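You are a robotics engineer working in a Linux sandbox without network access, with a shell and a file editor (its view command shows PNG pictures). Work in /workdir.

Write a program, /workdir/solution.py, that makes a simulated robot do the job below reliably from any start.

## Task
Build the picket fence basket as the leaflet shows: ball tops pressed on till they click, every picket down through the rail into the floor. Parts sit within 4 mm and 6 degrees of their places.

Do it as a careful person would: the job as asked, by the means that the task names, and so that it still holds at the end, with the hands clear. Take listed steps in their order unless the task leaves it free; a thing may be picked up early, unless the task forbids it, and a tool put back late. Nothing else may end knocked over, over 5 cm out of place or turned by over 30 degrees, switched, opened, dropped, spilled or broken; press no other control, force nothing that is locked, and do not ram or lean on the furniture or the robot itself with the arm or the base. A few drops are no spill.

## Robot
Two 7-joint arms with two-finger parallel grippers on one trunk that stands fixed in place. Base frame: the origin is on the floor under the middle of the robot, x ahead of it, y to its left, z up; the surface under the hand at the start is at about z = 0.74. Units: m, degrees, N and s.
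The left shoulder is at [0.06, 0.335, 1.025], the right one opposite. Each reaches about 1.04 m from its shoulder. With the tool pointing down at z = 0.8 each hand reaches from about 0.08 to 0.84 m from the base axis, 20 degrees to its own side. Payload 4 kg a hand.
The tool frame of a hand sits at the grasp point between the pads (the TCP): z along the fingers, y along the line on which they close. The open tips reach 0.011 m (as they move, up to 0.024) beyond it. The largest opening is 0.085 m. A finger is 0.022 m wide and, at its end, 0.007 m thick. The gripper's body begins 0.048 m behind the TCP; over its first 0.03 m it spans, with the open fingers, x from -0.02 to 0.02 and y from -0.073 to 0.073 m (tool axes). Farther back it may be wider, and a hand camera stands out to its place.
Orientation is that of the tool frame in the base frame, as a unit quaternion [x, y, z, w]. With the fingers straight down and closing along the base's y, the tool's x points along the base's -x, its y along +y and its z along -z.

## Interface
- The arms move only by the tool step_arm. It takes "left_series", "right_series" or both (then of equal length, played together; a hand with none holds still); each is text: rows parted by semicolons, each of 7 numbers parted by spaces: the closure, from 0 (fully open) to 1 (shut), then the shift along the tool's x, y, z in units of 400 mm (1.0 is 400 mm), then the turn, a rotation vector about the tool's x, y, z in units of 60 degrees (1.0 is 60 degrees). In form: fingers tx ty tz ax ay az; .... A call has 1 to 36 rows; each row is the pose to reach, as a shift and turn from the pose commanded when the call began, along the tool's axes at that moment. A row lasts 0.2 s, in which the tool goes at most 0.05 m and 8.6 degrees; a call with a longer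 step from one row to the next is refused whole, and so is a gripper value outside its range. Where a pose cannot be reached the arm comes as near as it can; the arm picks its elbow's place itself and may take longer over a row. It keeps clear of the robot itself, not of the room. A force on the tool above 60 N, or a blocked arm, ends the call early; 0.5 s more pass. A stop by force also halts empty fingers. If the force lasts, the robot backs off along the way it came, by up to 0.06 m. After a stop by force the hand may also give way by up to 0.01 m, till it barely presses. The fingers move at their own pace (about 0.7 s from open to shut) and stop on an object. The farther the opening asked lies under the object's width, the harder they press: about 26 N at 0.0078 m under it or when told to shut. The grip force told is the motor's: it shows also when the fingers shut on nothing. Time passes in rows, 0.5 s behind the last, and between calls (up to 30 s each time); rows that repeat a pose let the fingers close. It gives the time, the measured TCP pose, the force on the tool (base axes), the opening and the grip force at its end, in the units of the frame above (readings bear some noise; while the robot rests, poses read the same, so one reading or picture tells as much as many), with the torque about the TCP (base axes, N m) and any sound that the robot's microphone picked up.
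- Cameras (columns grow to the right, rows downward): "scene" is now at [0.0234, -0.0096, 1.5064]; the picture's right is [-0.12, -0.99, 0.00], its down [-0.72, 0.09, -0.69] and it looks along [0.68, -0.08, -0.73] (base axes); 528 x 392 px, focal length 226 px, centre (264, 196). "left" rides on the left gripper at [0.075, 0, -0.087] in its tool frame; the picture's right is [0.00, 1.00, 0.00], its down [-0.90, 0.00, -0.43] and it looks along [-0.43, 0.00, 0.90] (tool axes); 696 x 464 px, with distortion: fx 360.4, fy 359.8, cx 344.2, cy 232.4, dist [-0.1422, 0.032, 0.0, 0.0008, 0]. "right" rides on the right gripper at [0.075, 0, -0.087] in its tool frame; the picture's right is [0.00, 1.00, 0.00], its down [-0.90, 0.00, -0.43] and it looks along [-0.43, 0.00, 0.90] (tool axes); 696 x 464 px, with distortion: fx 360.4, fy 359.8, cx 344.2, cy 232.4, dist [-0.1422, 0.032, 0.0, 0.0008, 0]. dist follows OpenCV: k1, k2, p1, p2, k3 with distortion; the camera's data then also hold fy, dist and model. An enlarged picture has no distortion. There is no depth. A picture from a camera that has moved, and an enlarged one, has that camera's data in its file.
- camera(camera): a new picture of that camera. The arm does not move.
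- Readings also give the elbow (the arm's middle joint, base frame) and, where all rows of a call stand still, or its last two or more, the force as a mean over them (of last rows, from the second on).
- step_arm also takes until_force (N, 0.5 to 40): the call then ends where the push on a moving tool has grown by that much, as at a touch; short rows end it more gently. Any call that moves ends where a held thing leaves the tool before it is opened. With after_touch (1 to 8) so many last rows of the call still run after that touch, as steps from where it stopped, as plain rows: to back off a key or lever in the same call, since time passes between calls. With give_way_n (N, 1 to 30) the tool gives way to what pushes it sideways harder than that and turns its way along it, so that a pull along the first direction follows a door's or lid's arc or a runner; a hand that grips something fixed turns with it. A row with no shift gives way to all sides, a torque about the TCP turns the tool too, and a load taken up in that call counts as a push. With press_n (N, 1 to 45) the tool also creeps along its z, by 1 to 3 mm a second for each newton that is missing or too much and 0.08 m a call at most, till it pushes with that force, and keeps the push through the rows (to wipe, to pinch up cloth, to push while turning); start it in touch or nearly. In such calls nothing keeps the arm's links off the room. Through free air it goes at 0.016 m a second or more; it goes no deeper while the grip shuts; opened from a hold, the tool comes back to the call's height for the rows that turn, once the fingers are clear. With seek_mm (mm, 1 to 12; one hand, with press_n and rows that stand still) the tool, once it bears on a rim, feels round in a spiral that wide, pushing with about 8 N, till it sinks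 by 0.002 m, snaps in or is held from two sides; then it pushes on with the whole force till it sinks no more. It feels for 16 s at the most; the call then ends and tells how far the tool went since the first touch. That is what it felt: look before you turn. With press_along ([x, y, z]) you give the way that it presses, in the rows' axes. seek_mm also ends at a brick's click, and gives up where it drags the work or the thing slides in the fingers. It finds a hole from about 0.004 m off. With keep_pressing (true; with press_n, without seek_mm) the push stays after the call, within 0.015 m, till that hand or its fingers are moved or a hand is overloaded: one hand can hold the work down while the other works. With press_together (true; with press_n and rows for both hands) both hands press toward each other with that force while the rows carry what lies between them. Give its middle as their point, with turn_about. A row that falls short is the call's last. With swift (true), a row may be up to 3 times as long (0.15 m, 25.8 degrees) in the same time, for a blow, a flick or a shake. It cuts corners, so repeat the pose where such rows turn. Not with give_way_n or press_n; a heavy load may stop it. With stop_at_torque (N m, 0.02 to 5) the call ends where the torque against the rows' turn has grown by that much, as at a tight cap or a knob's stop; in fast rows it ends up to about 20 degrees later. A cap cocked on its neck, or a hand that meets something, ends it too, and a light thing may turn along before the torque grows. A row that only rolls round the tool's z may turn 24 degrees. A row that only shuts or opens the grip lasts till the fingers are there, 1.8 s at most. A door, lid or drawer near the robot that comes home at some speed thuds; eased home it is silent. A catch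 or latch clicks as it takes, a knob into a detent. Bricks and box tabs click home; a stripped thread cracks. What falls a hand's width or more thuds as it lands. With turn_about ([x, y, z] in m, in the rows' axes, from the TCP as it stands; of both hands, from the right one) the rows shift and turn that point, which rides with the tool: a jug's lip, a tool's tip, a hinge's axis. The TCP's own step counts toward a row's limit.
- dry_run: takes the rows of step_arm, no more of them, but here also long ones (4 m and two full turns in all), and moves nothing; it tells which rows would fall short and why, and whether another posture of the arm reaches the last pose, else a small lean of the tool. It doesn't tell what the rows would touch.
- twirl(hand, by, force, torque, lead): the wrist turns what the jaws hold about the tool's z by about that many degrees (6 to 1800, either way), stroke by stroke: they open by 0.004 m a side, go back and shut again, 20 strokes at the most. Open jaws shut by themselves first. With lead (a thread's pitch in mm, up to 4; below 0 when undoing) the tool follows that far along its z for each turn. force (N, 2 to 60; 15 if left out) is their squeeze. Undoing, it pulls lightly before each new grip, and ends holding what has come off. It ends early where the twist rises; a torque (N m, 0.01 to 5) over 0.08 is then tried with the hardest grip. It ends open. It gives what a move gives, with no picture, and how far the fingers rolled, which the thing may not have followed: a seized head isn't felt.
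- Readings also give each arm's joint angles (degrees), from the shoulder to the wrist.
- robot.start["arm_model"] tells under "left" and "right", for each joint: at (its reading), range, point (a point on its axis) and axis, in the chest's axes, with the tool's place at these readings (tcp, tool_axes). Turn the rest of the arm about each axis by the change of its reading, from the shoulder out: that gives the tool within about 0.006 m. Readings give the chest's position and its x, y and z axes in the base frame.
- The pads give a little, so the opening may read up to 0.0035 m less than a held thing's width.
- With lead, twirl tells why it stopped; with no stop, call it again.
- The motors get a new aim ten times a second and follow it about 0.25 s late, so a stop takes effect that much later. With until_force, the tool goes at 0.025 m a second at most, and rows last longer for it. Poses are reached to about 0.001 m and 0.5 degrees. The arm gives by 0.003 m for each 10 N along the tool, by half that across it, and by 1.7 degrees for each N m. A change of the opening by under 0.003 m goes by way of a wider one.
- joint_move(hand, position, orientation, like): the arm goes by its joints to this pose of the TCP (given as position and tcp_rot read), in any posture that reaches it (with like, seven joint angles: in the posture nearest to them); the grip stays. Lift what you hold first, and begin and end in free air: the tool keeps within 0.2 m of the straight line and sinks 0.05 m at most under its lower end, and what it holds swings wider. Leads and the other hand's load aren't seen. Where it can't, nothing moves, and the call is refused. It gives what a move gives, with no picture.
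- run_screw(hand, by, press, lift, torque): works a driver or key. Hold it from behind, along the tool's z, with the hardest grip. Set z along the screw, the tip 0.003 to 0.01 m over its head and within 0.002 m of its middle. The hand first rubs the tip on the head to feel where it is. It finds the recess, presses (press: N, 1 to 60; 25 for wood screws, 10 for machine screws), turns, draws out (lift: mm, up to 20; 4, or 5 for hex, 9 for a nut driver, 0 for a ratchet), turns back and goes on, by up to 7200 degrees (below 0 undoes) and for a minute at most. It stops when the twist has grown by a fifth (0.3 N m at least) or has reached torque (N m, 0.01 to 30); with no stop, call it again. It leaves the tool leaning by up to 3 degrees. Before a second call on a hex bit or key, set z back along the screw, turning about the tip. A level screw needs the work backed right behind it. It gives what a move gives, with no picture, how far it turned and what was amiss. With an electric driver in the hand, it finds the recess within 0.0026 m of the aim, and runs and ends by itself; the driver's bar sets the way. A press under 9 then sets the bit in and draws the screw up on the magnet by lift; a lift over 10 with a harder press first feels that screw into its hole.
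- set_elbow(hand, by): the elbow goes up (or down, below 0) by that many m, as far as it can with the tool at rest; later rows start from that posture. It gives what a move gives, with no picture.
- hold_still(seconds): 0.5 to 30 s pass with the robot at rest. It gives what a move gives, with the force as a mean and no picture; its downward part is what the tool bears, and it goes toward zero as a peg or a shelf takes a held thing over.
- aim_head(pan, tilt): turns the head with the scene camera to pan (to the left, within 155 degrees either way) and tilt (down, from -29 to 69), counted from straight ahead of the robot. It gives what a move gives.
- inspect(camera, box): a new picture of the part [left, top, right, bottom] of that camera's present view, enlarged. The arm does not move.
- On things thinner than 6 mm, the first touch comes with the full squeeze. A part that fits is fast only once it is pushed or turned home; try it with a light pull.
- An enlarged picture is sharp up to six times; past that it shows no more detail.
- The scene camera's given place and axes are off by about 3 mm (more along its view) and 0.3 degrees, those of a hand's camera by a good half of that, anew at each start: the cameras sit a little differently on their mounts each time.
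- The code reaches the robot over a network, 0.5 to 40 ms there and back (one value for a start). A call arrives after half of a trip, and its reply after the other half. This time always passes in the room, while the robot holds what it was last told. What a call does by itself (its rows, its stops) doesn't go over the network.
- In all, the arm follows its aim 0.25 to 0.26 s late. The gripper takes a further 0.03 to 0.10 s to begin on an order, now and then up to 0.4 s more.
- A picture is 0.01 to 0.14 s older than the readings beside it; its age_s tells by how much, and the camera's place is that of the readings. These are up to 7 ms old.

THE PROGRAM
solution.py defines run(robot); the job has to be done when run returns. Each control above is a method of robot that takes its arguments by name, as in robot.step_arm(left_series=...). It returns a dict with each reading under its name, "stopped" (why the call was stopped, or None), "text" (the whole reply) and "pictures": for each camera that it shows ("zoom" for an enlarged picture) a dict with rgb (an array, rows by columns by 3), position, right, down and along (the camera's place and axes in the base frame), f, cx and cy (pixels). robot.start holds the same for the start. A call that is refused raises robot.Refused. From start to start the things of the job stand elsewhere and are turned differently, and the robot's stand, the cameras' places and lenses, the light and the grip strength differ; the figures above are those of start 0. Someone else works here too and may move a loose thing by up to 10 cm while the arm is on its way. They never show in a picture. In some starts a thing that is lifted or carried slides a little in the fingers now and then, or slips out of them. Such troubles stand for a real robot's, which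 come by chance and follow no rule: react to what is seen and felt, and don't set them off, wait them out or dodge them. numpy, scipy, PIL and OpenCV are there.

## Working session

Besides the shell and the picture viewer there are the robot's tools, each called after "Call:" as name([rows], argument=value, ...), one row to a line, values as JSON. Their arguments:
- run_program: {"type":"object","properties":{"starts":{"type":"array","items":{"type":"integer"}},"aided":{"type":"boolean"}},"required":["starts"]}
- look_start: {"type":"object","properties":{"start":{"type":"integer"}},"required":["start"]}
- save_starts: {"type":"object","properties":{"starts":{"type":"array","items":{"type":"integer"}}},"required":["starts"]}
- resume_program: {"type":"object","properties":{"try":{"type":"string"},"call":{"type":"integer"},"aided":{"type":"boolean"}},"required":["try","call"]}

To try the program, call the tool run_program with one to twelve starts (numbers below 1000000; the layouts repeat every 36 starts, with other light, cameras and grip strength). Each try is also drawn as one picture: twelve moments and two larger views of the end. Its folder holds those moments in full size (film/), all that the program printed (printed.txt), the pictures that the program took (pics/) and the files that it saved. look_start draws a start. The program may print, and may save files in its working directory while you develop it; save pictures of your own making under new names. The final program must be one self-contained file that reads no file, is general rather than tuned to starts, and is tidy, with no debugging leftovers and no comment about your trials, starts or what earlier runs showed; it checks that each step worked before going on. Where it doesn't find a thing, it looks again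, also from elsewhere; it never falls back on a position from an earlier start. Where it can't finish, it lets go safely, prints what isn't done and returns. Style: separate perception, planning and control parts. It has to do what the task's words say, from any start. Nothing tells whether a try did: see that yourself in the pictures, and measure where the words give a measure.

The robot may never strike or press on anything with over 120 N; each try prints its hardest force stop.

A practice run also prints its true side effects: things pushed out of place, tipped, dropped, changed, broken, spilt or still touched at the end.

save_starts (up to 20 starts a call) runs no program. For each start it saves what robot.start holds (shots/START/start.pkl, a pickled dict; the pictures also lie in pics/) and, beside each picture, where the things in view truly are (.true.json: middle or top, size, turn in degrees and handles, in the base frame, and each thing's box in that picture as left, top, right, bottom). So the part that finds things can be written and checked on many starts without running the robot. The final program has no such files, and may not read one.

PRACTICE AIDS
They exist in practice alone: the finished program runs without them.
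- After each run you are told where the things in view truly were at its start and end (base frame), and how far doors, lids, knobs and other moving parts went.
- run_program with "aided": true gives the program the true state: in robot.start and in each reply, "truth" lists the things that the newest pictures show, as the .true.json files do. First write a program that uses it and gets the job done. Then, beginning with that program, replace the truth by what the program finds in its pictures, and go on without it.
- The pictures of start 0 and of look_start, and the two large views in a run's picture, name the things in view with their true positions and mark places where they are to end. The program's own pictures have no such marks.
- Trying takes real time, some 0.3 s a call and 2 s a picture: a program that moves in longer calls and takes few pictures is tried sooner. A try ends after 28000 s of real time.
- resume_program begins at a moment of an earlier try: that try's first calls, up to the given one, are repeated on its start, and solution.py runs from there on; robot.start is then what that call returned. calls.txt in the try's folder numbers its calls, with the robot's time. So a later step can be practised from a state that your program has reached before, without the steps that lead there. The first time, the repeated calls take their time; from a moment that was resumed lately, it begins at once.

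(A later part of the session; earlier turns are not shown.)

Call:
run_program(starts=[16,17,18,19,21,22,23,24], aided=true)

```text
start 16: the program ran to its end; ended at 612 s after 303 calls; force stops 0; side effects: none; picture: runs/016_start16/film.png
truly, at the start (base frame, m): fence rail middle [0.52, 0.28, 0.77], turned -90.0 degrees; fence post middle [0.36, 0.361, 0.813], turned -90.0 degrees; fence post middle [0.36, 0.307, 0.813], turned -90.0 degrees; fence post middle [0.36, 0.253, 0.813], turned -90.0 degrees; fence post middle [0.36, 0.199, 0.813], turned -90.0 degrees; fence picket middle [0.452, -0.195, 0.822], turned -90.0 degrees; heart picket middle [0.541, -0.195, 0.836], turned -90.0 degrees; fence picket middle [0.362, -0.14, 0.822], turned -90.0 degrees; fence picket middle [0.452, -0.14, 0.822], turned -90.0 degrees; fence picket middle [0.542, -0.14, 0.822], turned -90.0 degrees; fence picket middle [0.542, -0.305, 0.822], turned -90.0 degrees; fence picket middle [0.362, -0.25, 0.822], turned -90.0 degrees; fence picket middle [0.452, -0.25, 0.822], turned -90.0 degrees; fence picket middle [0.542, -0.25, 0.822], turned -90.0 degrees; fence picket middle [0.362, -0.195, 0.822], turned -90.0 degrees; ball top middle [0.41, 0.324, 0.767], turned -52.0 degrees
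truly, at the end (base frame, m): fence rail middle [0.5, 0.03, 0.858], turned -90.0 degrees; fence post middle [0.436, -0.058, 0.815], turned -120.0 degrees; fence post middle [0.436, 0.118, 0.815], turned -105.0 degrees; fence picket middle [0.45, -0.195, 0.822], turned -90.0 degrees; heart picket middle [0.544, -0.195, 0.836], turned -90.0 degrees; fence picket middle [0.36, -0.14, 0.822], turned -90.0 degrees; fence picket middle [0.448, -0.14, 0.822], turned -90.0 degrees; fence picket middle [0.54, -0.14, 0.822], turned -90.0 degrees; fence picket middle [0.54, -0.305, 0.822], turned -90.0 degrees; fence picket middle [0.564, 0.03, 0.826], turned -90.0 degrees; fence picket middle [0.479, 0.118, 0.826], turned 0.0 degrees; fence picket middle [0.495, -0.159, 0.754], turned -163.0 degrees; fence picket middle [0.521, 0.118, 0.826], turned -180.0 degrees; ball top middle [0.564, 0.118, 0.877], turned -53.0 degrees; ball top middle [0.436, 0.118, 0.877], turned 128.0 degrees; ball top middle [0.436, -0.058, 0.877], turned 60.0 degrees
ay leads to where the hand has to go")
<run_path>.Setback: no way leads to where the hand has to go

start 17: the program ran to its end; ended at 613 s after 240 calls; force stops 0; side effects: none; picture: runs/016_start17/film.png
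truly, at the start (base frame, m): fence rail middle [0.52, 0.28, 0.77], turned -90.0 degrees; fence post middle [0.36, 0.361, 0.813], turned -90.0 degrees; fence post middle [0.36, 0.307, 0.813], turned -90.0 degrees; fence post middle [0.36, 0.253, 0.813], turned -90.0 degrees; fence post middle [0.36, 0.199, 0.813], turned -90.0 degrees; fence picket middle [0.452, -0.195, 0.822], turned -90.0 degrees; heart picket middle [0.541, -0.195, 0.836], turned -90.0 degrees; fence picket middle [0.362, -0.14, 0.822], turned -90.0 degrees; fence picket middle [0.452, -0.14, 0.822], turned -90.0 degrees; fence picket middle [0.542, -0.14, 0.822], turned -90.0 degrees; fence picket middle [0.542, -0.305, 0.822], turned -90.0 degrees; fence picket middle [0.362, -0.25, 0.822], turned -90.0 degrees; fence picket middle [0.452, -0.25, 0.822], turned -90.0 degrees; fence picket middle [0.542, -0.25, 0.822], turned -90.0 degrees; fence picket middle [0.362, -0.195, 0.822], turned -90.0 degrees; ball top middle [0.323, 0.443, 0.755], turned -14.0 degrees
truly, at the end (base frame, m): fence rail middle [0.52, 0.28, 0.77], turned -90.0 degrees; fence post middle [0.564, 0.118, 0.815], turned -105.0 degrees; fence post middle [0.564, -0.058, 0.815], turned -104.0 degrees; fence post middle [0.436, -0.058, 0.815], turned -105.0 degrees; fence post middle [0.376, 0.076, 0.761], turned -175.0 degrees; fence picket middle [0.452, -0.195, 0.822], turned -90.0 degrees; heart picket middle [0.54, -0.195, 0.836], turned -90.0 degrees; fence picket middle [0.362, -0.14, 0.822], turned -90.0 degrees; fence picket middle [0.452, -0.14, 0.822], turned -90.0 degrees; fence picket middle [0.542, -0.14, 0.822], turned -90.0 degrees; fence picket middle [0.542, -0.304, 0.822], turned -90.0 degrees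; fence picket middle [0.362, -0.25, 0.822], turned -90.0 degrees; fence picket middle [0.452, -0.25, 0.822], turned -90.0 degrees; fence picket middle [0.542, -0.25, 0.822], turned -90.0 degrees; fence picket middle [0.362, -0.195, 0.822], turned -90.0 degrees; ball top middle [0.323, 0.443, 0.755], turned -14.0 degrees

start 18: the program ran to its end; ended at 771 s after 336 calls; force stops 0; side effects: none; picture: runs/016_start18/film.png
truly, at the start (base frame, m): fence rail middle [0.47, 0.28, 0.77], turned -90.0 degrees; fence post middle [0.31, 0.361, 0.813], turned -90.0 degrees; fence post middle [0.31, 0.307, 0.813], turned -90.0 degrees; fence post middle [0.31, 0.253, 0.813], turned -90.0 degrees; fence post middle [0.31, 0.199, 0.813], turned -90.0 degrees; fence picket middle [0.402, -0.195, 0.822], turned -90.0 degrees; heart picket middle [0.491, -0.195, 0.836], turned -90.0 degrees; fence picket middle [0.312, -0.14, 0.822], turned -90.0 degrees; fence picket middle [0.402, -0.14, 0.822], turned -90.0 degrees; fence picket middle [0.492, -0.14, 0.822], turned -90.0 degrees; fence picket middle [0.492, -0.305, 0.822], turned -90.0 degrees; fence picket middle [0.312, -0.25, 0.822], turned -90.0 degrees; fence picket middle [0.402, -0.25, 0.822], turned -90.0 degrees; fence picket middle [0.492, -0.25, 0.822], turned -90.0 degrees; fence picket middle [0.312, -0.195, 0.822], turned -90.0 degrees; ball top middle [0.226, -0.084, 0.755], turned -133.0 degrees
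truly, at the end (base frame, m): fence rail middle [0.45, 0.03, 0.858], turned -90.0 degrees; fence post middle [0.387, 0.118, 0.815], turned -135.0 degrees; fence post middle [0.387, -0.057, 0.815], turned -120.0 degrees; fence post middle [0.515, 0.118, 0.815], turned 114.0 degrees; fence post middle [0.514, -0.058, 0.815], turned -90.0 degrees; fence picket middle [0.515, -0.012, 0.826], turned -90.0 degrees; heart picket middle [0.386, 0.03, 0.84], turned -90.0 degrees; fence picket middle [0.387, 0.074, 0.826], turned -90.0 degrees; fence picket middle [0.515, 0.073, 0.826], turned -90.0 degrees; fence picket middle [0.43, -0.058, 0.826], turned -180.0 degrees; fence picket middle [0.386, -0.012, 0.826], turned -90.0 degrees; fence picket middle [0.43, 0.118, 0.826], turned -180.0 degrees; fence picket middle [0.515, 0.031, 0.826], turned -90.0 degrees; fence picket middle [0.472, -0.057, 0.826], turned 0.0 degrees; fence picket middle [0.472, 0.119, 0.826], turned -180.0 degrees; ball top middle [0.515, 0.118, 0.877], turned -88.0 degrees

start 19: the program ran to its end; ended at 291 s after 166 calls; force stops 0; side effects: none; picture: runs/016_start19/film.png
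truly, at the start (base frame, m): fence rail middle [0.47, 0.23, 0.77], turned -90.0 degrees; fence post middle [0.31, 0.311, 0.813], turned -90.0 degrees; fence post middle [0.31, 0.257, 0.813], turned -90.0 degrees; fence post middle [0.31, 0.203, 0.813], turned -90.0 degrees; fence post middle [0.31, 0.149, 0.813], turned -90.0 degrees; fence picket middle [0.402, -0.245, 0.822], turned -90.0 degrees; heart picket middle [0.491, -0.245, 0.836], turned -90.0 degrees; fence picket middle [0.312, -0.19, 0.822], turned -90.0 degrees; fence picket middle [0.402, -0.19, 0.822], turned -90.0 degrees; fence picket middle [0.492, -0.19, 0.822], turned -90.0 degrees; fence picket middle [0.492, -0.355, 0.822], turned -90.0 degrees; fence picket middle [0.312, -0.3, 0.822], turned -90.0 degrees; fence picket middle [0.402, -0.3, 0.822], turned -90.0 degrees; fence picket middle [0.492, -0.3, 0.822], turned -90.0 degrees; fence picket middle [0.312, -0.245, 0.822], turned -90.0 degrees; ball top middle [0.36, 0.158, 0.767], turned -179.0 degrees
truly, at the end (base frame, m): fence rail middle [0.47, 0.23, 0.77], turned -90.0 degrees; fence post middle [0.31, 0.311, 0.813], turned -90.0 degrees; fence post middle [0.31, 0.257, 0.813], turned -90.0 degrees; fence post middle [0.31, 0.203, 0.813], turned -90.0 degrees; fence post middle [0.266, -0.031, 0.761], turned 40.0 degrees; fence picket middle [0.402, -0.245, 0.822], turned -90.0 degrees; heart picket middle [0.49, -0.245, 0.836], turned -90.0 degrees; fence picket middle [0.312, -0.19, 0.822], turned -90.0 degrees; fence picket middle [0.402, -0.19, 0.822], turned -90.0 degrees; fence picket middle [0.492, -0.19, 0.822], turned -90.0 degrees; fence picket middle [0.492, -0.355, 0.822], turned -90.0 degrees; fence picket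 middle [0.312, -0.3, 0.822], turned -90.0 degrees; fence picket middle [0.402, -0.3, 0.822], turned -90.0 degrees; fence picket middle [0.492, -0.3, 0.822], turned -90.0 degrees; fence picket middle [0.312, -0.245, 0.822], turned -90.0 degrees; ball top middle [0.36, 0.158, 0.767], turned -179.0 degrees
ay leads to where the hand has to go")
<run_path>.Setback: no way leads to where the hand has to go

start 21: the program ran to its end; ended at 469 s after 184 calls; force stops 0; side effects: none; picture: runs/016_start21/film.png
truly, at the start (base frame, m): fence rail middle [0.52, 0.28, 0.77], turned -90.0 degrees; fence post middle [0.36, 0.361, 0.813], turned -90.0 degrees; fence post middle [0.36, 0.307, 0.813], turned -90.0 degrees; fence post middle [0.36, 0.253, 0.813], turned -90.0 degrees; fence post middle [0.36, 0.199, 0.813], turned -90.0 degrees; fence picket middle [0.452, -0.195, 0.822], turned -90.0 degrees; heart picket middle [0.541, -0.195, 0.836], turned -90.0 degrees; fence picket middle [0.362, -0.14, 0.822], turned -90.0 degrees; fence picket middle [0.452, -0.14, 0.822], turned -90.0 degrees; fence picket middle [0.542, -0.14, 0.822], turned -90.0 degrees; fence picket middle [0.542, -0.305, 0.822], turned -90.0 degrees; fence picket middle [0.362, -0.25, 0.822], turned -90.0 degrees; fence picket middle [0.452, -0.25, 0.822], turned -90.0 degrees; fence picket middle [0.542, -0.25, 0.822], turned -90.0 degrees; fence picket middle [0.362, -0.195, 0.822], turned -90.0 degrees; ball top middle [0.598, -0.111, 0.767], turned 71.0 degrees
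truly, at the end (base frame, m): fence rail middle [0.52, 0.28, 0.77], turned -90.0 degrees; fence post middle [0.564, 0.118, 0.815], turned 176.0 degrees; fence post middle [0.425, 0.188, 0.761], turned -132.0 degrees; fence post middle [0.436, -0.058, 0.815], turned -105.0 degrees; fence post middle [0.564, -0.058, 0.815], turned -90.0 degrees; fence picket middle [0.452, -0.195, 0.822], turned -90.0 degrees; heart picket middle [0.54, -0.195, 0.836], turned -90.0 degrees; fence picket middle [0.362, -0.14, 0.822], turned -90.0 degrees; fence picket middle [0.452, -0.14, 0.822], turned -90.0 degrees; fence picket middle [0.542, -0.14, 0.822], turned -90.0 degrees; fence picket middle [0.542, -0.305, 0.822], turned -90.0 degrees; fence picket middle [0.362, -0.25, 0.822], turned -90.0 degrees; fence picket middle [0.452, -0.25, 0.822], turned -90.0 degrees; fence picket middle [0.542, -0.25, 0.822], turned -90.0 degrees; fence picket middle [0.362, -0.195, 0.822], turned -90.0 degrees; ball top middle [0.598, -0.111, 0.767], turned 71.0 degrees

start 22: the program ran to its end; ended at 1434 s after 592 calls; force stops 0; side effects: none; picture: runs/016_start22/film.png
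truly, at the start (base frame, m): fence rail middle [0.47, 0.33, 0.77], turned -90.0 degrees; fence post middle [0.31, 0.411, 0.813], turned -90.0 degrees; fence post middle [0.31, 0.357, 0.813], turned -90.0 degrees; fence post middle [0.31, 0.303, 0.813], turned -90.0 degrees; fence post middle [0.31, 0.249, 0.813], turned -90.0 degrees; fence picket middle [0.402, -0.145, 0.822], turned -90.0 degrees; heart picket middle [0.491, -0.145, 0.836], turned -90.0 degrees; fence picket middle [0.312, -0.09, 0.822], turned -90.0 degrees; fence picket middle [0.402, -0.09, 0.822], turned -90.0 degrees; fence picket middle [0.492, -0.09, 0.822], turned -90.0 degrees; fence picket middle [0.492, -0.255, 0.822], turned -90.0 degrees; fence picket middle [0.312, -0.2, 0.822], turned -90.0 degrees; fence picket middle [0.402, -0.2, 0.822], turned -90.0 degrees; fence picket middle [0.492, -0.2, 0.822], turned -90.0 degrees; fence picket middle [0.312, -0.145, 0.822], turned -90.0 degrees; ball top middle [0.231, -0.046, 0.755], turned 56.0 degrees
truly, at the end (base frame, m): fence rail middle [0.45, 0.08, 0.858], turned -90.0 degrees; fence post middle [0.515, -0.008, 0.815], turned -169.0 degrees; fence post middle [0.387, -0.008, 0.815], turned -135.0 degrees; fence post middle [0.514, 0.168, 0.815], turned -92.0 degrees; fence post middle [0.386, 0.168, 0.815], turned 110.0 degrees; fence picket middle [0.402, -0.145, 0.822], turned -90.0 degrees; heart picket middle [0.49, -0.145, 0.836], turned -90.0 degrees; fence picket middle [0.312, -0.09, 0.822], turned -90.0 degrees; fence picket middle [0.402, -0.09, 0.822], turned -90.0 degrees; fence picket middle [0.492, -0.09, 0.822], turned -90.0 degrees; fence picket middle [0.492, -0.255, 0.822], turned -90.0 degrees; fence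 picket middle [0.312, -0.2, 0.822], turned -90.0 degrees; fence picket middle [0.427, 0.118, 0.826], turned -109.0 degrees; fence picket middle [0.492, -0.2, 0.822], turned -90.0 degrees; fence picket middle [0.471, 0.168, 0.826], turned -180.0 degrees; ball top middle [0.387, -0.008, 0.877], turned 26.0 degrees
ay leads to where the hand has to go")
<run_path>.Setback: no way leads to where the hand has to go

start 23: the program ran to its end; ended at 762 s after 333 calls; force stops 0; side effects: none; picture: runs/016_start23/film.png
truly, at the start (base frame, m): fence rail middle [0.47, 0.33, 0.77], turned -90.0 degrees; fence post middle [0.31, 0.411, 0.813], turned -90.0 degrees; fence post middle [0.31, 0.357, 0.813], turned -90.0 degrees; fence post middle [0.31, 0.303, 0.813], turned -90.0 degrees; fence post middle [0.31, 0.249, 0.813], turned -90.0 degrees; fence picket middle [0.402, -0.145, 0.822], turned -90.0 degrees; heart picket middle [0.491, -0.145, 0.836], turned -90.0 degrees; fence picket middle [0.312, -0.09, 0.822], turned -90.0 degrees; fence picket middle [0.402, -0.09, 0.822], turned -90.0 degrees; fence picket middle [0.492, -0.09, 0.822], turned -90.0 degrees; fence picket middle [0.492, -0.255, 0.822], turned -90.0 degrees; fence picket middle [0.312, -0.2, 0.822], turned -90.0 degrees; fence picket middle [0.402, -0.2, 0.822], turned -90.0 degrees; fence picket middle [0.492, -0.2, 0.822], turned -90.0 degrees; fence picket middle [0.312, -0.145, 0.822], turned -90.0 degrees; ball top middle [0.284, 0.196, 0.767], turned 139.0 degrees
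truly, at the end (base frame, m): fence rail middle [0.45, 0.08, 0.858], turned -90.0 degrees; fence post middle [0.515, 0.168, 0.815], turned -120.0 degrees; fence post middle [0.387, 0.168, 0.815], turned -120.0 degrees; fence post middle [0.386, -0.008, 0.815], turned -105.0 degrees; fence post middle [0.514, -0.008, 0.815], turned -90.0 degrees; fence picket middle [0.387, 0.123, 0.826], turned -90.0 degrees; heart picket middle [0.386, 0.08, 0.84], turned -90.0 degrees; fence picket middle [0.514, 0.123, 0.826], turned -90.0 degrees; fence picket middle [0.515, 0.037, 0.826], turned -90.0 degrees; fence picket middle [0.472, -0.008, 0.826], turned -180.0 degrees; fence picket middle [0.387, 0.037, 0.826], turned -90.0 degrees; fence picket middle [0.515, 0.08, 0.826], turned -90.0 degrees; fence picket middle [0.43, 0.168, 0.826], turned 0.0 degrees; fence picket middle [0.43, -0.008, 0.826], turned 0.0 degrees; fence picket middle [0.471, 0.169, 0.826], turned 180.0 degrees; ball top middle [0.515, -0.008, 0.877], turned 166.0 degrees

start 24: the program ran to its end; ended at 786 s after 320 calls; force stops 0; side effects: none; picture: runs/016_start24/film.png
truly, at the start (base frame, m): fence rail middle [0.47, 0.23, 0.77], turned -90.0 degrees; fence post middle [0.31, 0.311, 0.813], turned -90.0 degrees; fence post middle [0.31, 0.257, 0.813], turned -90.0 degrees; fence post middle [0.31, 0.203, 0.813], turned -90.0 degrees; fence post middle [0.31, 0.149, 0.813], turned -90.0 degrees; fence picket middle [0.402, -0.245, 0.822], turned -90.0 degrees; heart picket middle [0.491, -0.245, 0.836], turned -90.0 degrees; fence picket middle [0.312, -0.19, 0.822], turned -90.0 degrees; fence picket middle [0.402, -0.19, 0.822], turned -90.0 degrees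; fence picket middle [0.492, -0.19, 0.822], turned -90.0 degrees; fence picket middle [0.492, -0.355, 0.822], turned -90.0 degrees; fence picket middle [0.312, -0.3, 0.822], turned -90.0 degrees; fence picket middle [0.402, -0.3, 0.822], turned -90.0 degrees; fence picket middle [0.492, -0.3, 0.822], turned -90.0 degrees; fence picket middle [0.312, -0.245, 0.822], turned -90.0 degrees; ball top middle [0.432, -0.243, 0.767], turned 44.0 degrees
truly, at the end (base frame, m): fence rail middle [0.451, -0.02, 0.858], turned -90.0 degrees; fence post middle [0.386, 0.068, 0.815], turned -120.0 degrees; fence post middle [0.386, -0.108, 0.815], turned -105.0 degrees; fence post middle [0.514, 0.068, 0.815], turned -75.0 degrees; fence post middle [0.514, -0.108, 0.815], turned -75.0 degrees; fence picket middle [0.386, 0.023, 0.826], turned -90.0 degrees; heart picket middle [0.387, -0.02, 0.84], turned -90.0 degrees; fence picket middle [0.514, 0.023, 0.826], turned -90.0 degrees; fence picket middle [0.514, -0.063, 0.826], turned -90.0 degrees; fence picket middle [0.429, -0.107, 0.826], turned 180.0 degrees; fence picket middle [0.387, -0.062, 0.826], turned -90.0 degrees; fence picket middle [0.471, -0.108, 0.826], turned 180.0 degrees; fence picket middle [0.472, 0.068, 0.826], turned 0.0 degrees; fence picket middle [0.43, 0.068, 0.826], turned 0.0 degrees; fence picket middle [0.514, -0.02, 0.826], turned -90.0 degrees; ball top middle [0.514, 0.068, 0.877], turned 51.0 degrees
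```

```bash
cd /workdir; for s in 16 17 19 21; do echo "## $s"; grep -h "PLAN\|DROPPING\|FELL\|SEARCH\|EXAMINE\|PRINT\|HANDOVER\|pusher\|REFUSED\|Error" runs/016_start$s/log.txt | cut -c1-170 | uniq -c | awk 'f||/DROPPING|PRINT/{f=1;print}' | head -24; done
```

```text
## 16
      1 PRINT Setback: the fingers missed the ball top.
      1 PLAN ball top 1.5 right -> [ 64. -88.] step 4 tilt 0; 1.2+0.3 lean 0 0 g [  0.   0. -12.] way 0
      1 PLAN ball top 3.6 right -> [64. 88.] step 4 tilt 0; 1.6+1.6 lean 15 15 g [  3.1   0.  -11.6] way 0
      1 PLAN ball top 4.2 right -> [-64. -88.] step 4 tilt 0; 2.1+2.0 lean 22 23 g [  4.6   0.  -11.1] way 0
      1 PLAN ball top 5.3 left -> [-64.  88.] step 4 tilt 0; 4.0+0.3 lean 0 0 g [  0.   0. -12.] way 0
      1 PLAN white picket 3.5 right -> [21. 88.] step 5 tilt 0; 0.1+1.4 lean 8 8 g [ -0.   -1.6 111.9] way 0
      1 PLAN white picket 2.3 right -> [-21.  88.] step 5 tilt 0; 0.3+1.4 lean 0 0 g [  0.    0.  110.5] way 0
      1 PLAN white picket 1.3 right -> [64.  0.] step 5 tilt 0; 0.0+1.2 lean 0 0 g [  0.    0.  110.5] way 0
      1 PLAN white picket 2.2 right -> [ 21. -88.] step 5 tilt 0; 0.4+1.3 lean 8 8 g [  0.    1.6 111.9] way 0
      1 DROPPING white picket 13 28
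      1 PRINT Setback: the white picket slipped out of the fingers.
     38 PRINT Setback: no way leads to where the hand has to go.
## 17
      1 DROPPING post 4 14
      1 PRINT Setback: the post slipped out of the fingers.
      1 FELL post [-124.1   46.1  -10.6] 90 -175.0 [0.749, 0.773]
      1 SEARCH post [('0.28', -11, 16, 0, 91), ('0.28', -11, 18, 0, 93), ('0.27', -12, 6, 1, 89), ('0.25', 42, 24, 6, 85)] 6
      1 FELL post [-124.1   46.1  -10.6] 90 -175.0 [0.749, 0.773]
      1 EXAMINE post [-12.1  15.8  -1.7] tilt 91.0 slant -0.29 share 0.26 paint 1.00
      1 FELL post [-124.1   46.1  -10.6] 90 -175.0 [0.749, 0.773]
      1 EXAMINE post [-11.   21.5  -2.5] tilt 93.7 slant -0.28 share 0.27 paint 1.00
      1 FELL post [-124.1   46.1  -10.6] 90 -175.0 [0.749, 0.773]
      1 SEARCH post [('0.32', 43, 30, 3, 93), ('0.32', 43, 14, 3, 94), ('0.31', -11, 15, 0, 93), ('0.31', 43, 8, 2, 94)] 6
      1 FELL post [-124.1   46.1  -10.6] 90 -175.0 [0.749, 0.773]
      1 EXAMINE post [44.4 32.1  2.5] tilt 93.4 slant -0.46 share 0.20 paint 1.00
      1 FELL post [-124.1   46.1  -10.6] 90 -175.0 [0.749, 0.773]
      1 EXAMINE post [44.  15.   2.5] tilt 93.1 slant 0.38 share 0.20 paint 1.00
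      1 FELL post [-124.1   46.1  -10.6] 90 -175.0 [0.749, 0.773]
      1 SEARCH post [('0.20', 40, -36, 4, 86), ('0.20', 41, -46, 3, 87), ('0.20', 41, -36, 3, 88), ('0.18', 43, -22, 1, 89)] 6
      1 FELL post [-124.1   46.1  -10.6] 90 -175.0 [0.749, 0.773]
      1 EXAMINE post [ 41.6 -36.6   3.9] tilt 87.2 slant -0.17 share 0.20 paint 1.00
      1 FELL post [-124.1   46.1  -10.6] 90 -175.0 [0.749, 0.773]
      1 EXAMINE post [ 42.4 -43.6   0.9] tilt 87.8 slant -0.98 share 0.25 paint 1.00
      1 FELL post [-124.1   46.1  -10.6] 90 -175.0 [0.749, 0.773]
      1 SEARCH post [('0.33', 37, 96, 108, 86), ('0.32', 37, 105, 108, 85), ('0.29', 36, 104, 107, 91), ('0.29', 37, 108, 106, 93)] 6
      1 FELL post [-124.1   46.1  -10.6] 90 -175.0 [0.749, 0.773]
      1 EXAMINE post [ 39.2  98.8 108.8] tilt 86.0 slant 0.98 share 0.26 paint 0.62
## 19
      1 DROPPING post 3 14
      1 PRINT Setback: the post slipped out of the fingers.
      1 FELL post [-184.   -11.3  -10.9] 90 40.0 [0.75, 0.772]
      1 SEARCH post [('0.31', -11, 14, 0, 90), ('0.30', -12, 12, 1, 91), ('0.28', -15, 14, 6, 93), ('0.27', -15, 21, 6, 89)] 5
      1 FELL post [-184.   -11.3  -10.9] 90 40.0 [0.75, 0.772]
      1 EXAMINE post [-12.3  15.8  -1.9] tilt 90.4 slant -0.30 share 0.25 paint 1.00
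      1 FELL post [-184.   -11.3  -10.9] 90 40.0 [0.75, 0.772]
      1 EXAMINE post [-12.3  16.1  -1.1] tilt 91.3 slant 0.41 share 0.31 paint 1.00
     39 PRINT Setback: no way leads to where the hand has to go.
## 21
      1 DROPPING post 12 15
      1 PRINT Setback: the post slipped out of the fingers.
      1 FELL post [104.7 102.8 -10.9] 90 -110.0 [0.75, 0.772]
      1 SEARCH post [('0.49', 104, 102, -11, 88), ('0.49', 104, 102, -13, 94), ('0.42', -11, 27, 0, 93), ('0.41', -11, 25, 0, 92)] 6
      1 FELL post [104.7 102.8 -10.9] 90 -110.0 [0.75, 0.772]
      1 EXAMINE post [104.5 102.3 -11.3] tilt 90.3 slant 0.89 share 0.91 paint 1.00
      1 PLAN post 13.7 left HANDOVER -> [64. 88.] step 2 tilt 0; 5.0+4.1 lean 0 8 g [-0.  -7.5 58. ] way 0
      1 HANDOVER [-0.3  1.2 -2.4] 0.0178
      1 PLAN post 1.0 left -> [-64. -88.] step 2 tilt 0; 0.0+0.0 lean 0 0 g [ 0.  0. 60.] way 0
      1 DROPPING post 7 18
      1 PRINT Setback: the post slipped out of the fingers.
      1 FELL post [-74.2 157.9 -10.9] 90 -132.0 [0.752, 0.77]
      1 SEARCH post [('0.43', -12, 17, 0, 90), ('0.41', -12, 18, 0, 91), ('0.41', -12, 9, 0, 89), ('0.36', 43, 23, 3, 92)] 6
      1 FELL post [-74.2 157.9 -10.9] 90 -132.0 [0.752, 0.77]
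      1 EXAMINE post [-12.1  16.5  -2.2] tilt 90.9 slant -0.36 share 0.26 paint 1.00
      1 FELL post [-74.2 157.9 -10.9] 90 -132.0 [0.752, 0.77]
      1 EXAMINE post [-11.9  22.8  -1.9] tilt 90.7 slant 0.07 share 0.29 paint 1.00
      1 FELL post [-74.2 157.9 -10.9] 90 -132.0 [0.752, 0.77]
      1 SEARCH post [('0.51', -75, 158, -12, 90), ('0.50', -75, 158, -12, 88), ('0.50', -74, 157, -12, 90), ('0.50', -75, 158, -12, 88)] 6
      1 FELL post [-74.2 157.9 -10.9] 90 -132.0 [0.752, 0.77]
      1 EXAMINE post [-75.2 157.4 -11. ] tilt 90.1 slant 0.34 share 0.94 paint 1.00
      1 PLAN post 0.0 left -> [-64. -88.] step 2 tilt 0; 0.0+0.0 lean 0 0 g [ 0.  0. 60.] way 0
      1 PRINT Not done: the post at (-64, 88) mm from the floor's middle.
      1 PRINT Not done: the rail at (0, 0) mm from the floor's middle.
```

```bash
cd /workdir; f=runs/016_start16/log.txt; grep -n -B12 -m1 "fingers missed" $f | cut -c1-230; echo; grep -A12 -m1 "DROPPING" $f | cut -c1-230; echo; f=runs/016_start19/log.txt; grep -B5 -A4 -m1 "no way leads" $f | cut -c1-230;  echo; f=runs/016_start21/log.txt; grep -B8 -A32 -m1 "^HANDOVER" $f | cut -c1-200
```

```text
161-  #108 259s/363s l s4 [563.6  30.4 912.2] F [-0.7, -0.5, -0.2] T [0.02, 0.0, -0.01] w39.5 q [  7  55 -56  65  44  80  33]  
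162-  #109 261s/365s l s7 [ 498.9   85.3 1027.5] F [-0.3, 0.0, -0.2] T [0.0, -0.01, -0.04] w85.4 q [-14  40 -70  79  31  76  37]  
163-  #110 camera {'camera': 'left'}
164-RAILCHECK [ 0.1  0.4 -0.3 -0. ] [-0.  -0.1  0. ] 0.8765060240963856
165-PLAN ball top 1.0 left -> [ 64. -88.] step 4 tilt 0; 0.1+0.4 lean 8 8 g [  1.6   0.  -11.9] way 0
166-  #111 270s/376s l s15 [353.5 -14.8 852.6] F [1.0, 0.1, 0.6] T [-0.02, 0.01, -0.02] w36.0 q [ 17  50 -64 101  57  68  48]  
167-  #112 inspect {'camera': 'left', 'box': [240, 136, 449, 275]}
168-again ball top (array([ 0.3, -0. ,  0. ]), np.float64(0.0))
169-  #113 274s/382s l s12 [352.8 -16.4 794.7] F [-0.9, 0.1, 0.0] T [-0.03, 0.0, -0.02] w36.0 q [ 20  56 -60 104  64  62  43] {'until_force': 5} 
170-  #114 275s/383s l s5 [353.2 -16.1 782.8] F [0.2, -0.8, -0.2] T [0.02, -0.04, 0.02] w36.0 q [ 20  56 -58 104  65  61  42] {'until_force': 5} 
171-  #115 276s/384s l s1 [353.2 -16.1 782.7] F [0.2, -0.7, 0.1] T [0.0, -0.02, -0.01] w0.1 q [ 20  56 -58 104  65  61  42]  
172-  #116 278s/385s l s1 [353.1 -16.1 782.7] F [-0.9, 0.3, -0.2] T [0.0, 0.01, 0.02] w36.1 q [ 20  56 -58 104  65  61  42]  
173:PRINT Setback: the fingers missed the ball top.

DROPPING white picket 13 28
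  #221 528s/715s r s28 [ 523.   -58.3 1051.8] F [0.1, 0.1, -0.6] T [0.0, 0.0, -0.02] w10.0 q [ 15  41 -34  52  17  98 -41]  heard: thud
        TRUE fence picket [ 38.2  80.5 160.4] base [  18.8  -81.3 -163.4] tilt 0 yaw -90.0 model 0.6 90.2
  #222 530s/717s r s5 [ 523.1  -58.  1095.4] F [0.2, 0.1, 0.1] T [-0.01, 0.0, 0.0] w0.1 q [ 17  41 -33  42  17 106 -40]  
        TRUE fence picket [ 44.1  82.1 203.1] base [  18.8  -82.  -207. ] tilt 0 yaw -90.0 model 0.4 90.1
PRINT Setback: the white picket slipped out of the fingers.
  #223 533s/719s r s11 [ 524.1  -58.  1146.7] F [-0.2, 0.3, -0.1] T [-0.02, 0.0, -0.03] w0.1 q [ 23  42 -20  27  10 117 -35] {'until_force': 15} 
  #224 534s/720s r s2 [ 522.5  -58.2 1150.6] F [0.1, 1.0, 0.6] T [-0.01, -0.01, 0.01] w0.1 q [ 26  42 -10  27   3 118 -32]  right hand out of reach, approached as far as the arm can: row 1 (row 1: joint 6 at its end (1 is at the s
PRINT Setback: no way leads to where the hand has to go.
  #225 535s/722s r s11 [ 522.9  -58.5 1154.8] F [0.0, 0.0, -0.4] T [0.0, 0.0, -0.02] w0.1 q [ 26  41 -10  28   3 117 -32] {'until_force': 15} right hand out of reach, approached as far as the arm can: row 2 (row 2: joint 6 at its 
  #226 536s/723s r s2 [ 521.6  -59.4 1158.3] F [-1.2, 0.5, -0.1] T [0.01, 0.0, 0.0] w0.1 q [ 27  40  -6  27   0 118 -31]  right hand out of reach, approached as far as the arm can: row 1 (row 1: joint 6 at its end (1 is at the sho
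PRINT Setback: no way leads to where the hand has to go.
  #227 537s/724s r s11 [ 522.   -59.7 1162.1] F [0.1, 0.3, 0.8] T [0.01, 0.01, 0.0] w0.1 q [ 28  40  -2  27  -2 117 -30] {'until_force': 15} right hand out of reach, approached as far as the arm can: row 2 (row 2: joint 6 at its e

  #81 201s/316s r s13 [ 345.6 -147.   988.3] F [0.0, 0.5, -0.1] T [-0.03, -0.01, -0.03] w85.5 q [-61 -10 -58 135 -59  48 102]  
  #82 camera {'camera': 'right'}
  #83 206s/321s r s20 [ 498.9  -19.7 1016.9] F [-0.2, 0.6, 0.2] T [0.02, -0.01, 0.0] w85.5 q [-127  -54 -108   52  -52  112   -5]  
  #84 camera {'camera': 'right'}
  #85 208s/325s r s2 [ 498.5  -19.  1057.6] F [0.8, -0.4, -0.6] T [0.0, 0.01, -0.03] w85.5 q [-130  -50 -113   44  -49  116  -10]  
PRINT Setback: no way leads to where the hand has to go.
  #86 211s/328s r s11 [ 498.5  -21.  1107.7] F [-0.5, -1.2, 0.6] T [-0.01, 0.03, 0.04] w85.5 q [-142  -44 -148   33  -28  118  -23] {'until_force': 15} 
  #87 213s/330s r s2 [ 497.4  -20.3 1122.7] F [0.3, -0.6, -0.5] T [0.01, 0.0, 0.02] w85.5 q [-149  -43 -175   29  -10  118  -31]  right hand out of reach, approached as far as the arm can: row 1 (row 1: joint 3, 6 at its end (1 is
PRINT Setback: no way leads to where the hand has to go.
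  #88 214s/331s r s11 [ 496.5  -20.5 1125.1] F [0.0, -0.2, 0.2] T [0.01, -0.02, 0.0] w85.5 q [-149  -43 -175   29  -10  118  -31] {'until_force': 15} right hand out of reach, approached as far as the arm can: row 2 (row 2: joint 3

  #106 270s/390s l s3 [602.8 133.4 808.1] F [-0.8, 0.3, -0.5] T [0.0, -0.02, 0.01] w17.7 q [ 11  51 -18  75  17  56 -12]  
        TRUE fence post [0.5 0.3 0.1] base [ 0.3 -0.5 -0.1] tilt 90 yaw -110.0 model 89.9 70.0
  #107 275s/394s l s17 [ 470.9   31.3 1061.2] F [0.2, -0.2, -0.2] T [0.02, -0.02, 0.03] w17.7 q [-37  44 -79  99   0  43  63]  
        TRUE fence post [ 0.3 -0.1 -0. ] base [ 0.1 -0.2  0.2] tilt 40 yaw -171.0 model 40.0 -0.1
  #108 278s/398s r s12 [ 470.2 -142.9 1147.4] F [0.0, 0.2, 0.0] T [0.02, 0.02, 0.04] w35.5 q [-31  11 -36  91 -34  71   2]  
  #109 280s/399s r s5 [ 469.9  -60.  1147.2] F [0.7, -0.1, 0.7] T [-0.03, 0.0, -0.04] w35.5 q [-22  13 -41  90 -30  62 -10]  
  #110 284s/403s r s16 [ 468.7  -14.  1087.5] F [0.0, -0.1, 0.1] T [-0.01, 0.0, -0.03] w35.5 q [-14  17 -41  97 -28  48 -12] {'until_force': 4} 
  #111 285s/405s r s1 [ 468.7  -13.6 1088. ] F [-0.4, 2.2, 1.3] T [0.06, -0.05, 0.16] w17.8 q [-14  17 -42  97 -28  48 -12]  
HANDOVER [-0.3  1.2 -2.4] 0.0178
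  #112 286s/406s l s1 [ 471.2   31.9 1061.7] F [0.0, -0.4, -0.2] T [0.03, -0.01, -0.02] w34.4 q [-37  44 -79  99   0  43  63]  
  #113 288s/409s l s10 [ 469.    66.8 1090. ] F [0.3, -0.6, 0.0] T [-0.01, 0.01, 0.01] w34.4 q [-43  43 -83  97  -1  49  64] {'until_force': 5} 
  #114 292s/413s l s14 [ 460.3  459.7 1080.5] F [-0.1, 0.3, -0.8] T [0.02, 0.03, 0.02] w34.4 q [-55  23 -56  81  19  86  40]  
  #115 295s/417s r s10 [562.3 118.8 908.7] F [0.4, -1.1, -0.5] T [0.01, -0.04, -0.01] w17.8 q [ 42  55  -9  45  14  77 -64]  
        TRUE fence post [ 0.6 -0.1 -0.8] base [ 0.5 -0.1  0.8] tilt 0 yaw 176.0 model 0.2 75.0
  #116 297s/419s r s6 [562.  118.7 882.2] F [0.2, 0.3, 0.2] T [0.0, -0.01, -0.01] w17.8 q [ 42  56  -8  48  14  73 -65] {'until_force': 6} 
        TRUE fence post [-0.2  0.  -0.4] base [-0.2  0.   0.3] tilt 0 yaw 176.0 model 0.2 75.0
  #117 300s/425s r s13 [562.1 119.  864.3] F [1.2, 0.5, 0.8] T [0.01, -0.01, -0.02] w17.8 q [ 42  57  -8  50  14  71 -65] {'until_force': 6} stopped in row 13 (right hand): TOUCH
        TRUE fence post [-0.2  0.3 -0.3] base [-0.3 -0.3  0.2] tilt 0 yaw 176.0 model 0.2 75.0
PECK [0. 0. 0.] short -0.1
PUT post 2 -0.1 -0.1 0
  #118 301s/426s r s1 [562.1 119.  864.2] F [-0.9, -0.6, -0.1] T [0.02, 0.0, 0.0] w34.8 q [ 42  57  -8  50  14  71 -65]  
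  #119 302s/427s r s4 [562.  118.1 905. ] F [0.0, 1.1, 0.1] T [0.03, 0.0, 0.0] w34.8 q [ 42  55  -8  46  14  76 -64]  
PLAN post 1.0 left -> [-64. -88.] step 2 tilt 0; 0.0+0.0 lean 0 0 g [ 0.  0. 60.] way 0
  #120 309s/434s r s21 [ 460.7 -449.1 1082.4] F [0.0, 0.4, -0.2] T [0.02, -0.01, -0.04] w34.8 q [-29  16 -16  82   4  83  52]  
  #121 312s/437s l s11 [358.9 306.1 916.8] F [0.3, -0.6, 0.1] T [-0.01, -0.01, -0.02] w34.4 q [-44  19 -61 122  22  51  31]  
  #122 315s/439s l s13 [359.6 307.  850.8] F [-0.1, -0.2, -0.3] T [0.02, 0.0, 0.02] w34.4 q [-34  27 -50 128  33  39  20] {'until_force': 5} 
  #123 317s/440s l s5 [358.9 307.4 839. ] F [-0.1, -0.2, -0.4] T [-0.03, 0.01, 0.0] w34.4 q [-32  28 -48 129  35  37  18] {'until_force': 5} 
  #124 318s/441s l s1 [359.1 307.2 838.7] F [0.4, -0.4, -0.4] T [0.01, 0.03, 0.0] w17.5 q [-32  28 -47 129  36  36  18]  
  #125 319s/442s l s3 [358.7 307.3 868.6] F [0.5, 0.2, -0.4] T [-0.03, 0.01, 0.0] w17.5 q [-37  25 -54 126  30  42  22]  
        TRUE fence post [ 0.3 -0.1 -0.2] base [ 0.2 -0.2  0.2] tilt 0 yaw -90.0 model 0.2 30.3
DROPPING post 7 18
  #126 323s/447s l s18 [435.1 -58.7 883.2] F [-0.3, -0.4, -0.3] T [0.02, 0.01, -0.03] w21.8 q [ 20  50 -51  79  39  70  15]  heard: thud
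        TRUE fence post [  -0.1 -128.9   42.4] base [128.9   0.7 -42.4] tilt 0 yaw -90.0 model 0.3 0.2
  #127 326s/449s l s5 [434.1 -58.5 927.2] F [-0.5, -0.2, -0.5] T [0.0, -0.02, 0.0] w0.0 q [ 20  47 -53  76  38  75  17]  
        TRUE fence post [   0.  -129.9   86.4] base [129.9   0.6 -86.4] tilt 0 yaw -90.0 model 0.2 0.2
PRINT Setback: the post slipped out of the fingers.
  #128 328s/451s l s11 [435.2 -57.5 978.6] F [0.1, 0.2, 0.1] T [0.0, 0.02, 0.03] w0.0 q [ 20  44 -54  70  35  82  19] {'until_force': 15} 
  #129 333s/455s l s18 [ 462.9  462.8 1081.3] F [-0.2, -0.4, 0.1] T [0.01, -0.04, 0.0] w0.0 q [-53  23 -53  80  18  85  41]  
  #130 inspect {'camera': 'scene', 'box': [210, 169, 298, 234]}
TRAY [0.  0.1 0. ] 0.03 0.92
  #131 inspect {'camera': 'scene', 'box': [195, 150, 369, 279]}
```

```bash
cd /workdir; for s in 18 22 23 24; do echo "## $s"; grep -h "PLAN\|DROPPING\|FELL\|SEARCH\|EXAMINE\|PRINT\|HANDOVER\|pusher\|REFUSED\|Error\|^spot\|PRESS\|GAUGE" runs/016_start$s/log.txt | cut -c1-150 | awk '!/FELL/||!s[$0]++' | uniq -c | awk '/DROPPING|PRINT/{f=3} f>0{print; if(/PLAN/&&!/step 0|PUSH/)f--}' | cut -c6- | head -50; done
```

```text
## 18
 1 DROPPING post 7 11
 1 PRINT Setback: the post slipped out of the fingers.
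 1 FELL post [ 82.  110.5  -3. ] 102 42.0 [0.747, 0.791]
 1 SEARCH post [('0.50', 83, 109, -5, 101), ('0.48', 83, 109, -4, 101), ('0.48', 83, 109, -4, 101), ('0.46', 80, 112, -2, 79)] 5
 1 EXAMINE post [ 82.6 110.5  -3.5] tilt 102.5 slant 0.83 share 0.90 paint 1.00
 1 PLAN post 13.6 right HANDOVER -> [64. 88.] step 2 tilt 0; 8.7+0.1 lean 15 8 g [ 0.   0.2 29.3] way 0
 1 HANDOVER [-2.   0.1  1.4] 0.018
 1 PLAN post 0.5 left -> [-64. -88.] step 2 tilt 0; 0.3+0.1 lean 8 8 g [ 0.   1.6 61.4] way 0
 1 PLAN post 0.2 left -> [-64.  88.] step 2 tilt 0; 0.1+0.1 lean 8 8 g [ 0.   1.6 61.4] way 0
## 22
 1 DROPPING ball top 10 13
 1 PRINT Setback: the ball top slipped out of the fingers.
 1 spot [317.   70.1 764.1] 0.7224878758857675 (array([-135.7,  -10.3,   -1. ]), np.float64(0.0))
 1 PLAN post 0.2 left -> [ 64. -88.] step 2 tilt 0; 0.1+0.1 lean 8 8 g [ 0.   1.6 61.4] way 0
 1 DROPPING post 2 14
 1 PRINT Setback: the post slipped out of the fingers.
 1 FELL post [-198.2  208.8   -9.1] 111 -111.0 [0.732, 0.794]
 1 SEARCH post [('0.40', -11, 22, 0, 94), ('0.39', -11, 23, 0, 93), ('0.28', -11, -6, 36, 100), ('0.28', 40, -43, -1, 90)] 5
 1 EXAMINE post [-10.7  24.9  -1.4] tilt 89.0 slant -0.12 share 0.34 paint 1.00
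 1 EXAMINE post [-11.7  25.2  -1.7] tilt 90.0 slant -0.25 share 0.27 paint 0.50
 1 SEARCH post [('0.43', -11, 27, 0, 94), ('0.42', -11, 23, 1, 92), ('0.41', -12, 16, 0, 93), ('0.41', -12, 23, 1, 91)] 6
 1 EXAMINE post [-10.6  25.2  -1.9] tilt 89.7 slant -0.01 share 0.31 paint 0.75
 1 EXAMINE post [-11.1  25.4  -0.7] tilt 91.6 slant -0.52 share 0.30 paint 1.00
 1 SEARCH post [('0.25', 41, -42, 1, 92), ('0.25', 40, -42, 2, 91), ('0.24', 33, -43, 13, 87), ('0.24', 5, -49, 52, 95)] 6
 1 EXAMINE post [ 41.4 -43.8   0.1] tilt 90.5 slant -0.20 share 0.26 paint 1.00
 1 EXAMINE post [ 40.1 -43.9  -3.1] tilt 88.4 slant -0.31 share 0.34 paint 1.00
 1 SEARCH post [('0.28', 66, 85, 66, 87), ('0.27', 38, 44, 11, 92), ('0.25', 39, 42, 9, 88), ('0.25', 39, 43, 8, 88)] 6
 1 EXAMINE post [65.7 89.5 64.2] tilt 87.6 slant 0.30 share 0.18 paint 0.39
 1 EXAMINE post [38.9 46.  12.1] tilt 87.7 slant 0.03 share 0.23 paint 0.96
 1 PLAN post 0.2 left -> [ 64. -88.] step 2 tilt 0; 0.1+0.1 lean 8 8 g [ 0.   1.6 61.4] way 0
 1 DROPPING post 11 21
 1 PRINT Setback: the post slipped out of the fingers.
 1 FELL post [ 24.7 131.6 -11.1] 90 -104.0 [0.75, 0.772]
 1 SEARCH post [('0.39', 25, 131, -10, 90), ('0.39', 26, 130, -7, 85), ('0.27', 41, -29, 0, 96), ('0.26', 41, -34, 4, 81)] 6
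 1 EXAMINE post [ 25.6 131.8 -11.4] tilt 89.8 slant 0.15 share 0.92 paint 1.00
 1 PLAN post 27.9 PUSH left [79.5 -8.5  0. ] with None lean 0
 1 pusher early -0.1 True
 1 FELL post [ 81.7 128.5 -11.1] 90 -108.0 [0.75, 0.771]
 1 EXAMINE post [102.5 122.1 -10.4] tilt 84.8 slant 0.00 share 0.31 paint 0.88
 1 SEARCH post [('0.54', 81, 128, -11, 92), ('0.54', 81, 128, -11, 88), ('0.54', 81, 128, -11, 89), ('0.53', 83, 128, -11, 90)] 7
 1 EXAMINE post [ 81.6 128.5 -11.4] tilt 89.7 slant -0.29 share 0.90 paint 1.00
 1 PLAN post 13.8 left -> [-184.    -0.2] step 0 tilt 90; 2.2+2.4 lean 0 0 g [-0.  -7.5 84. ] way 0
 1 FELL post [-155.4   49.8  -11.1] 90 -30.0 [0.75, 0.771]
 1 EXAMINE post [-154.9   50.3  -11.6] tilt 89.9 slant 1.00 share 0.91 paint 1.00
 1 PLAN post 7.4 right HANDOVER -> [ 64. -88.] step 2 tilt 0; 2.2+0.8 lean 0 22 g [-0.  -7.5 42. ] way 0
 1 HANDOVER [-0.1 -0.6 -0.5] 0.0177
 1 PLAN post 0.4 left -> [64. 88.] step 2 tilt 0; 0.3+0.1 lean 8 8 g [ 0.   1.6 61.4] way 0
 1 PLAN post 0.2 left -> [-64. -88.] step 2 tilt 0; 0.1+0.1 lean 8 8 g [ 0.   1.6 61.4] way 0
 1 PRINT Setback: the ball top slipped out of the fingers.
 1 spot [359.4  76.6 764.1] 1.1899601613955464 (array([-98.6,  -5.6,  -8. ]), np.float64(81.6))
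 1 PLAN ball top 2.5 left -> [64. 88.] step 4 tilt 0; 0.9+1.6 lean 15 15 g [  3.1   0.  -11.6] way 0
 1 PLAN ball top 2.6 right -> [-64. -88.] step 4 tilt 0; 1.3+0.3 lean 0 0 g [  0.   0. -12.] way 0
 1 PLAN ball top 22.5 right -> [-145.  -85.] step 0 tilt 0; 8.9+9.8 lean 22 60 g [7.3 0.  2.7] way 0
 1 PLAN ball top 0.5 right -> [-64.  88.] step 4 tilt 0; 0.1+0.4 lean 8 8 g [  1.6   0.  -11.9] way 0
 1 DROPPING ball top 8 11
 1 PRINT Setback: the ball top slipped out of the fingers.
 1 spot [303.9 144.4 764.1] 0.9868058026190247 (array([-141.3,   65.3,   -8. ]), np.float64(81.6))
 1 PLAN ball top 15.9 left -> [  0. 250.] step 0 tilt 82; 1.9+1.6 lean 0 0 g [ 8.9  0.  -1.3] way 0
 1 PLAN ball top 13.0 left -> [-64.  88.] step 4 tilt 0; 5.9+5.9 lean 44 38 g [-3.  0. -4.] way 0
 1 PLAN white picket 3.7 right -> [21. 88.] step 5 tilt 0; 0.1+1.7 lean 8 8 g [ -0.   -1.6 111.9] way 0
## 23
## 24
```

```bash
cd /workdir; f=runs/016_start22/log.txt; n=$(grep -n "PLAN white picket 3.7" $f | head -1 | cut -d: -f1); tail -n +$n $f | grep "PLAN\|DROPPING\|FELL\|SEARCH\|EXAMINE\|PRINT\|REFUSED" | cut -c1-150 | uniq -c | head -12; grep -B4 -m1 "no way leads" $f | cut -c1-170; for s in 18 23 24; do grep -c DROPPING runs/016_start$s/log.txt; done; grep -c . runs/016_start21/log.txt; grep "PLAN\|PUT\|PRINT\|DROPP" runs/016_start21/log.txt | cut -c1-120
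```

```text
      1 PLAN white picket 3.7 right -> [21. 88.] step 5 tilt 0; 0.1+1.7 lean 8 8 g [ -0.   -1.6 111.9] way 0
      1 PLAN white picket 2.4 right -> [-21.  88.] step 5 tilt 0; 0.1+1.7 lean 8 8 g [  0.    1.6 111.9] way 0
      1 DROPPING white picket 16 23
      1 PRINT Setback: the white picket slipped out of the fingers.
     17 PRINT Setback: no way leads to where the hand has to go.
        TRUE fence picket [-12.9  -0.7 206.1] base [  40.8   -0.6 -202.5] tilt 0 yaw -180.0 model 0.3 -89.7
PRINT Setback: the white picket slipped out of the fingers.
  #554 1400s/1845s r s11 [ 426.6  168.3 1143.9] F [0.1, -0.1, -0.5] T [-0.03, 0.01, 0.01] w0.1 q [ 53  52 -52  10  54 117 122] {'until_force': 15} 
  #555 1402s/1846s r s2 [ 426.3  167.9 1147.1] F [0.1, 0.8, -0.3] T [0.03, -0.02, 0.0] w0.1 q [ 54  52 -40   8  45 118 124]  right hand out of reach, approached as far as
PRINT Setback: no way leads to where the hand has to go.
1
0
0
267
PLAN ball top 15.4 right -> [-145.    0.] step 0 tilt 0; 6.0+5.7 lean 37 45 g [ 3.5  0.  -3.5] way 0
PLAN post 1.0 left -> [ 64. -88.] step 2 tilt 0; 0.0+0.0 lean 0 0 g [ 0.  0. 60.] way 0
PUT post 2 -0.0 -0.0 0
PLAN post 0.0 left -> [64. 88.] step 2 tilt 0; 0.0+0.0 lean 0 0 g [ 0.  0. 60.] way 0
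DROPPING post 12 15
PRINT Setback: the post slipped out of the fingers.
PLAN post 13.7 left HANDOVER -> [64. 88.] step 2 tilt 0; 5.0+4.1 lean 0 8 g [-0.  -7.5 58. ] way 0
PUT post 2 -0.1 -0.1 0
PLAN post 1.0 left -> [-64. -88.] step 2 tilt 0; 0.0+0.0 lean 0 0 g [ 0.  0. 60.] way 0
DROPPING post 7 18
PRINT Setback: the post slipped out of the fingers.
PLAN post 0.0 left -> [-64. -88.] step 2 tilt 0; 0.0+0.0 lean 0 0 g [ 0.  0. 60.] way 0
PUT post 2 -0.1 -0.1 0
PRINT Not done: the post at (-64, 88) mm from the floor's middle.
PRINT Not done: the rail at (0, 0) mm from the floor's middle.
PRINT Not done: the ball top at (64, -88) mm from the floor's middle.
PRINT Not done: the ball top at (64, 88) mm from the floor's middle.
PRINT Not done: the ball top at (-64, -88) mm from the floor's middle.
PRINT Not done: the ball top at (-64, 88) mm from the floor's middle.
PRINT Not done: the white picket at (21, 88) mm from the floor's middle.
PRINT Not done: the white picket at (-21, 88) mm from the floor's middle.
PRINT Not done: the white picket at (64, 0) mm from the floor's middle.
PRINT Not done: the white picket at (21, -88) mm from the floor's middle.
PRINT Not done: the white picket at (-21, -88) mm from the floor's middle.
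PRINT Not done: the pink picket at (64, 43) mm from the floor's middle.
PRINT Not done: the pink picket at (64, -43) mm from the floor's middle.
PRINT Not done: the pink picket at (-64, 43) mm from the floor's middle.
PRINT Not done: the pink picket at (-64, -43) mm from the floor's middle.
PRINT Not done: the red heart picket at (-64, 0) mm from the floor's middle.
```

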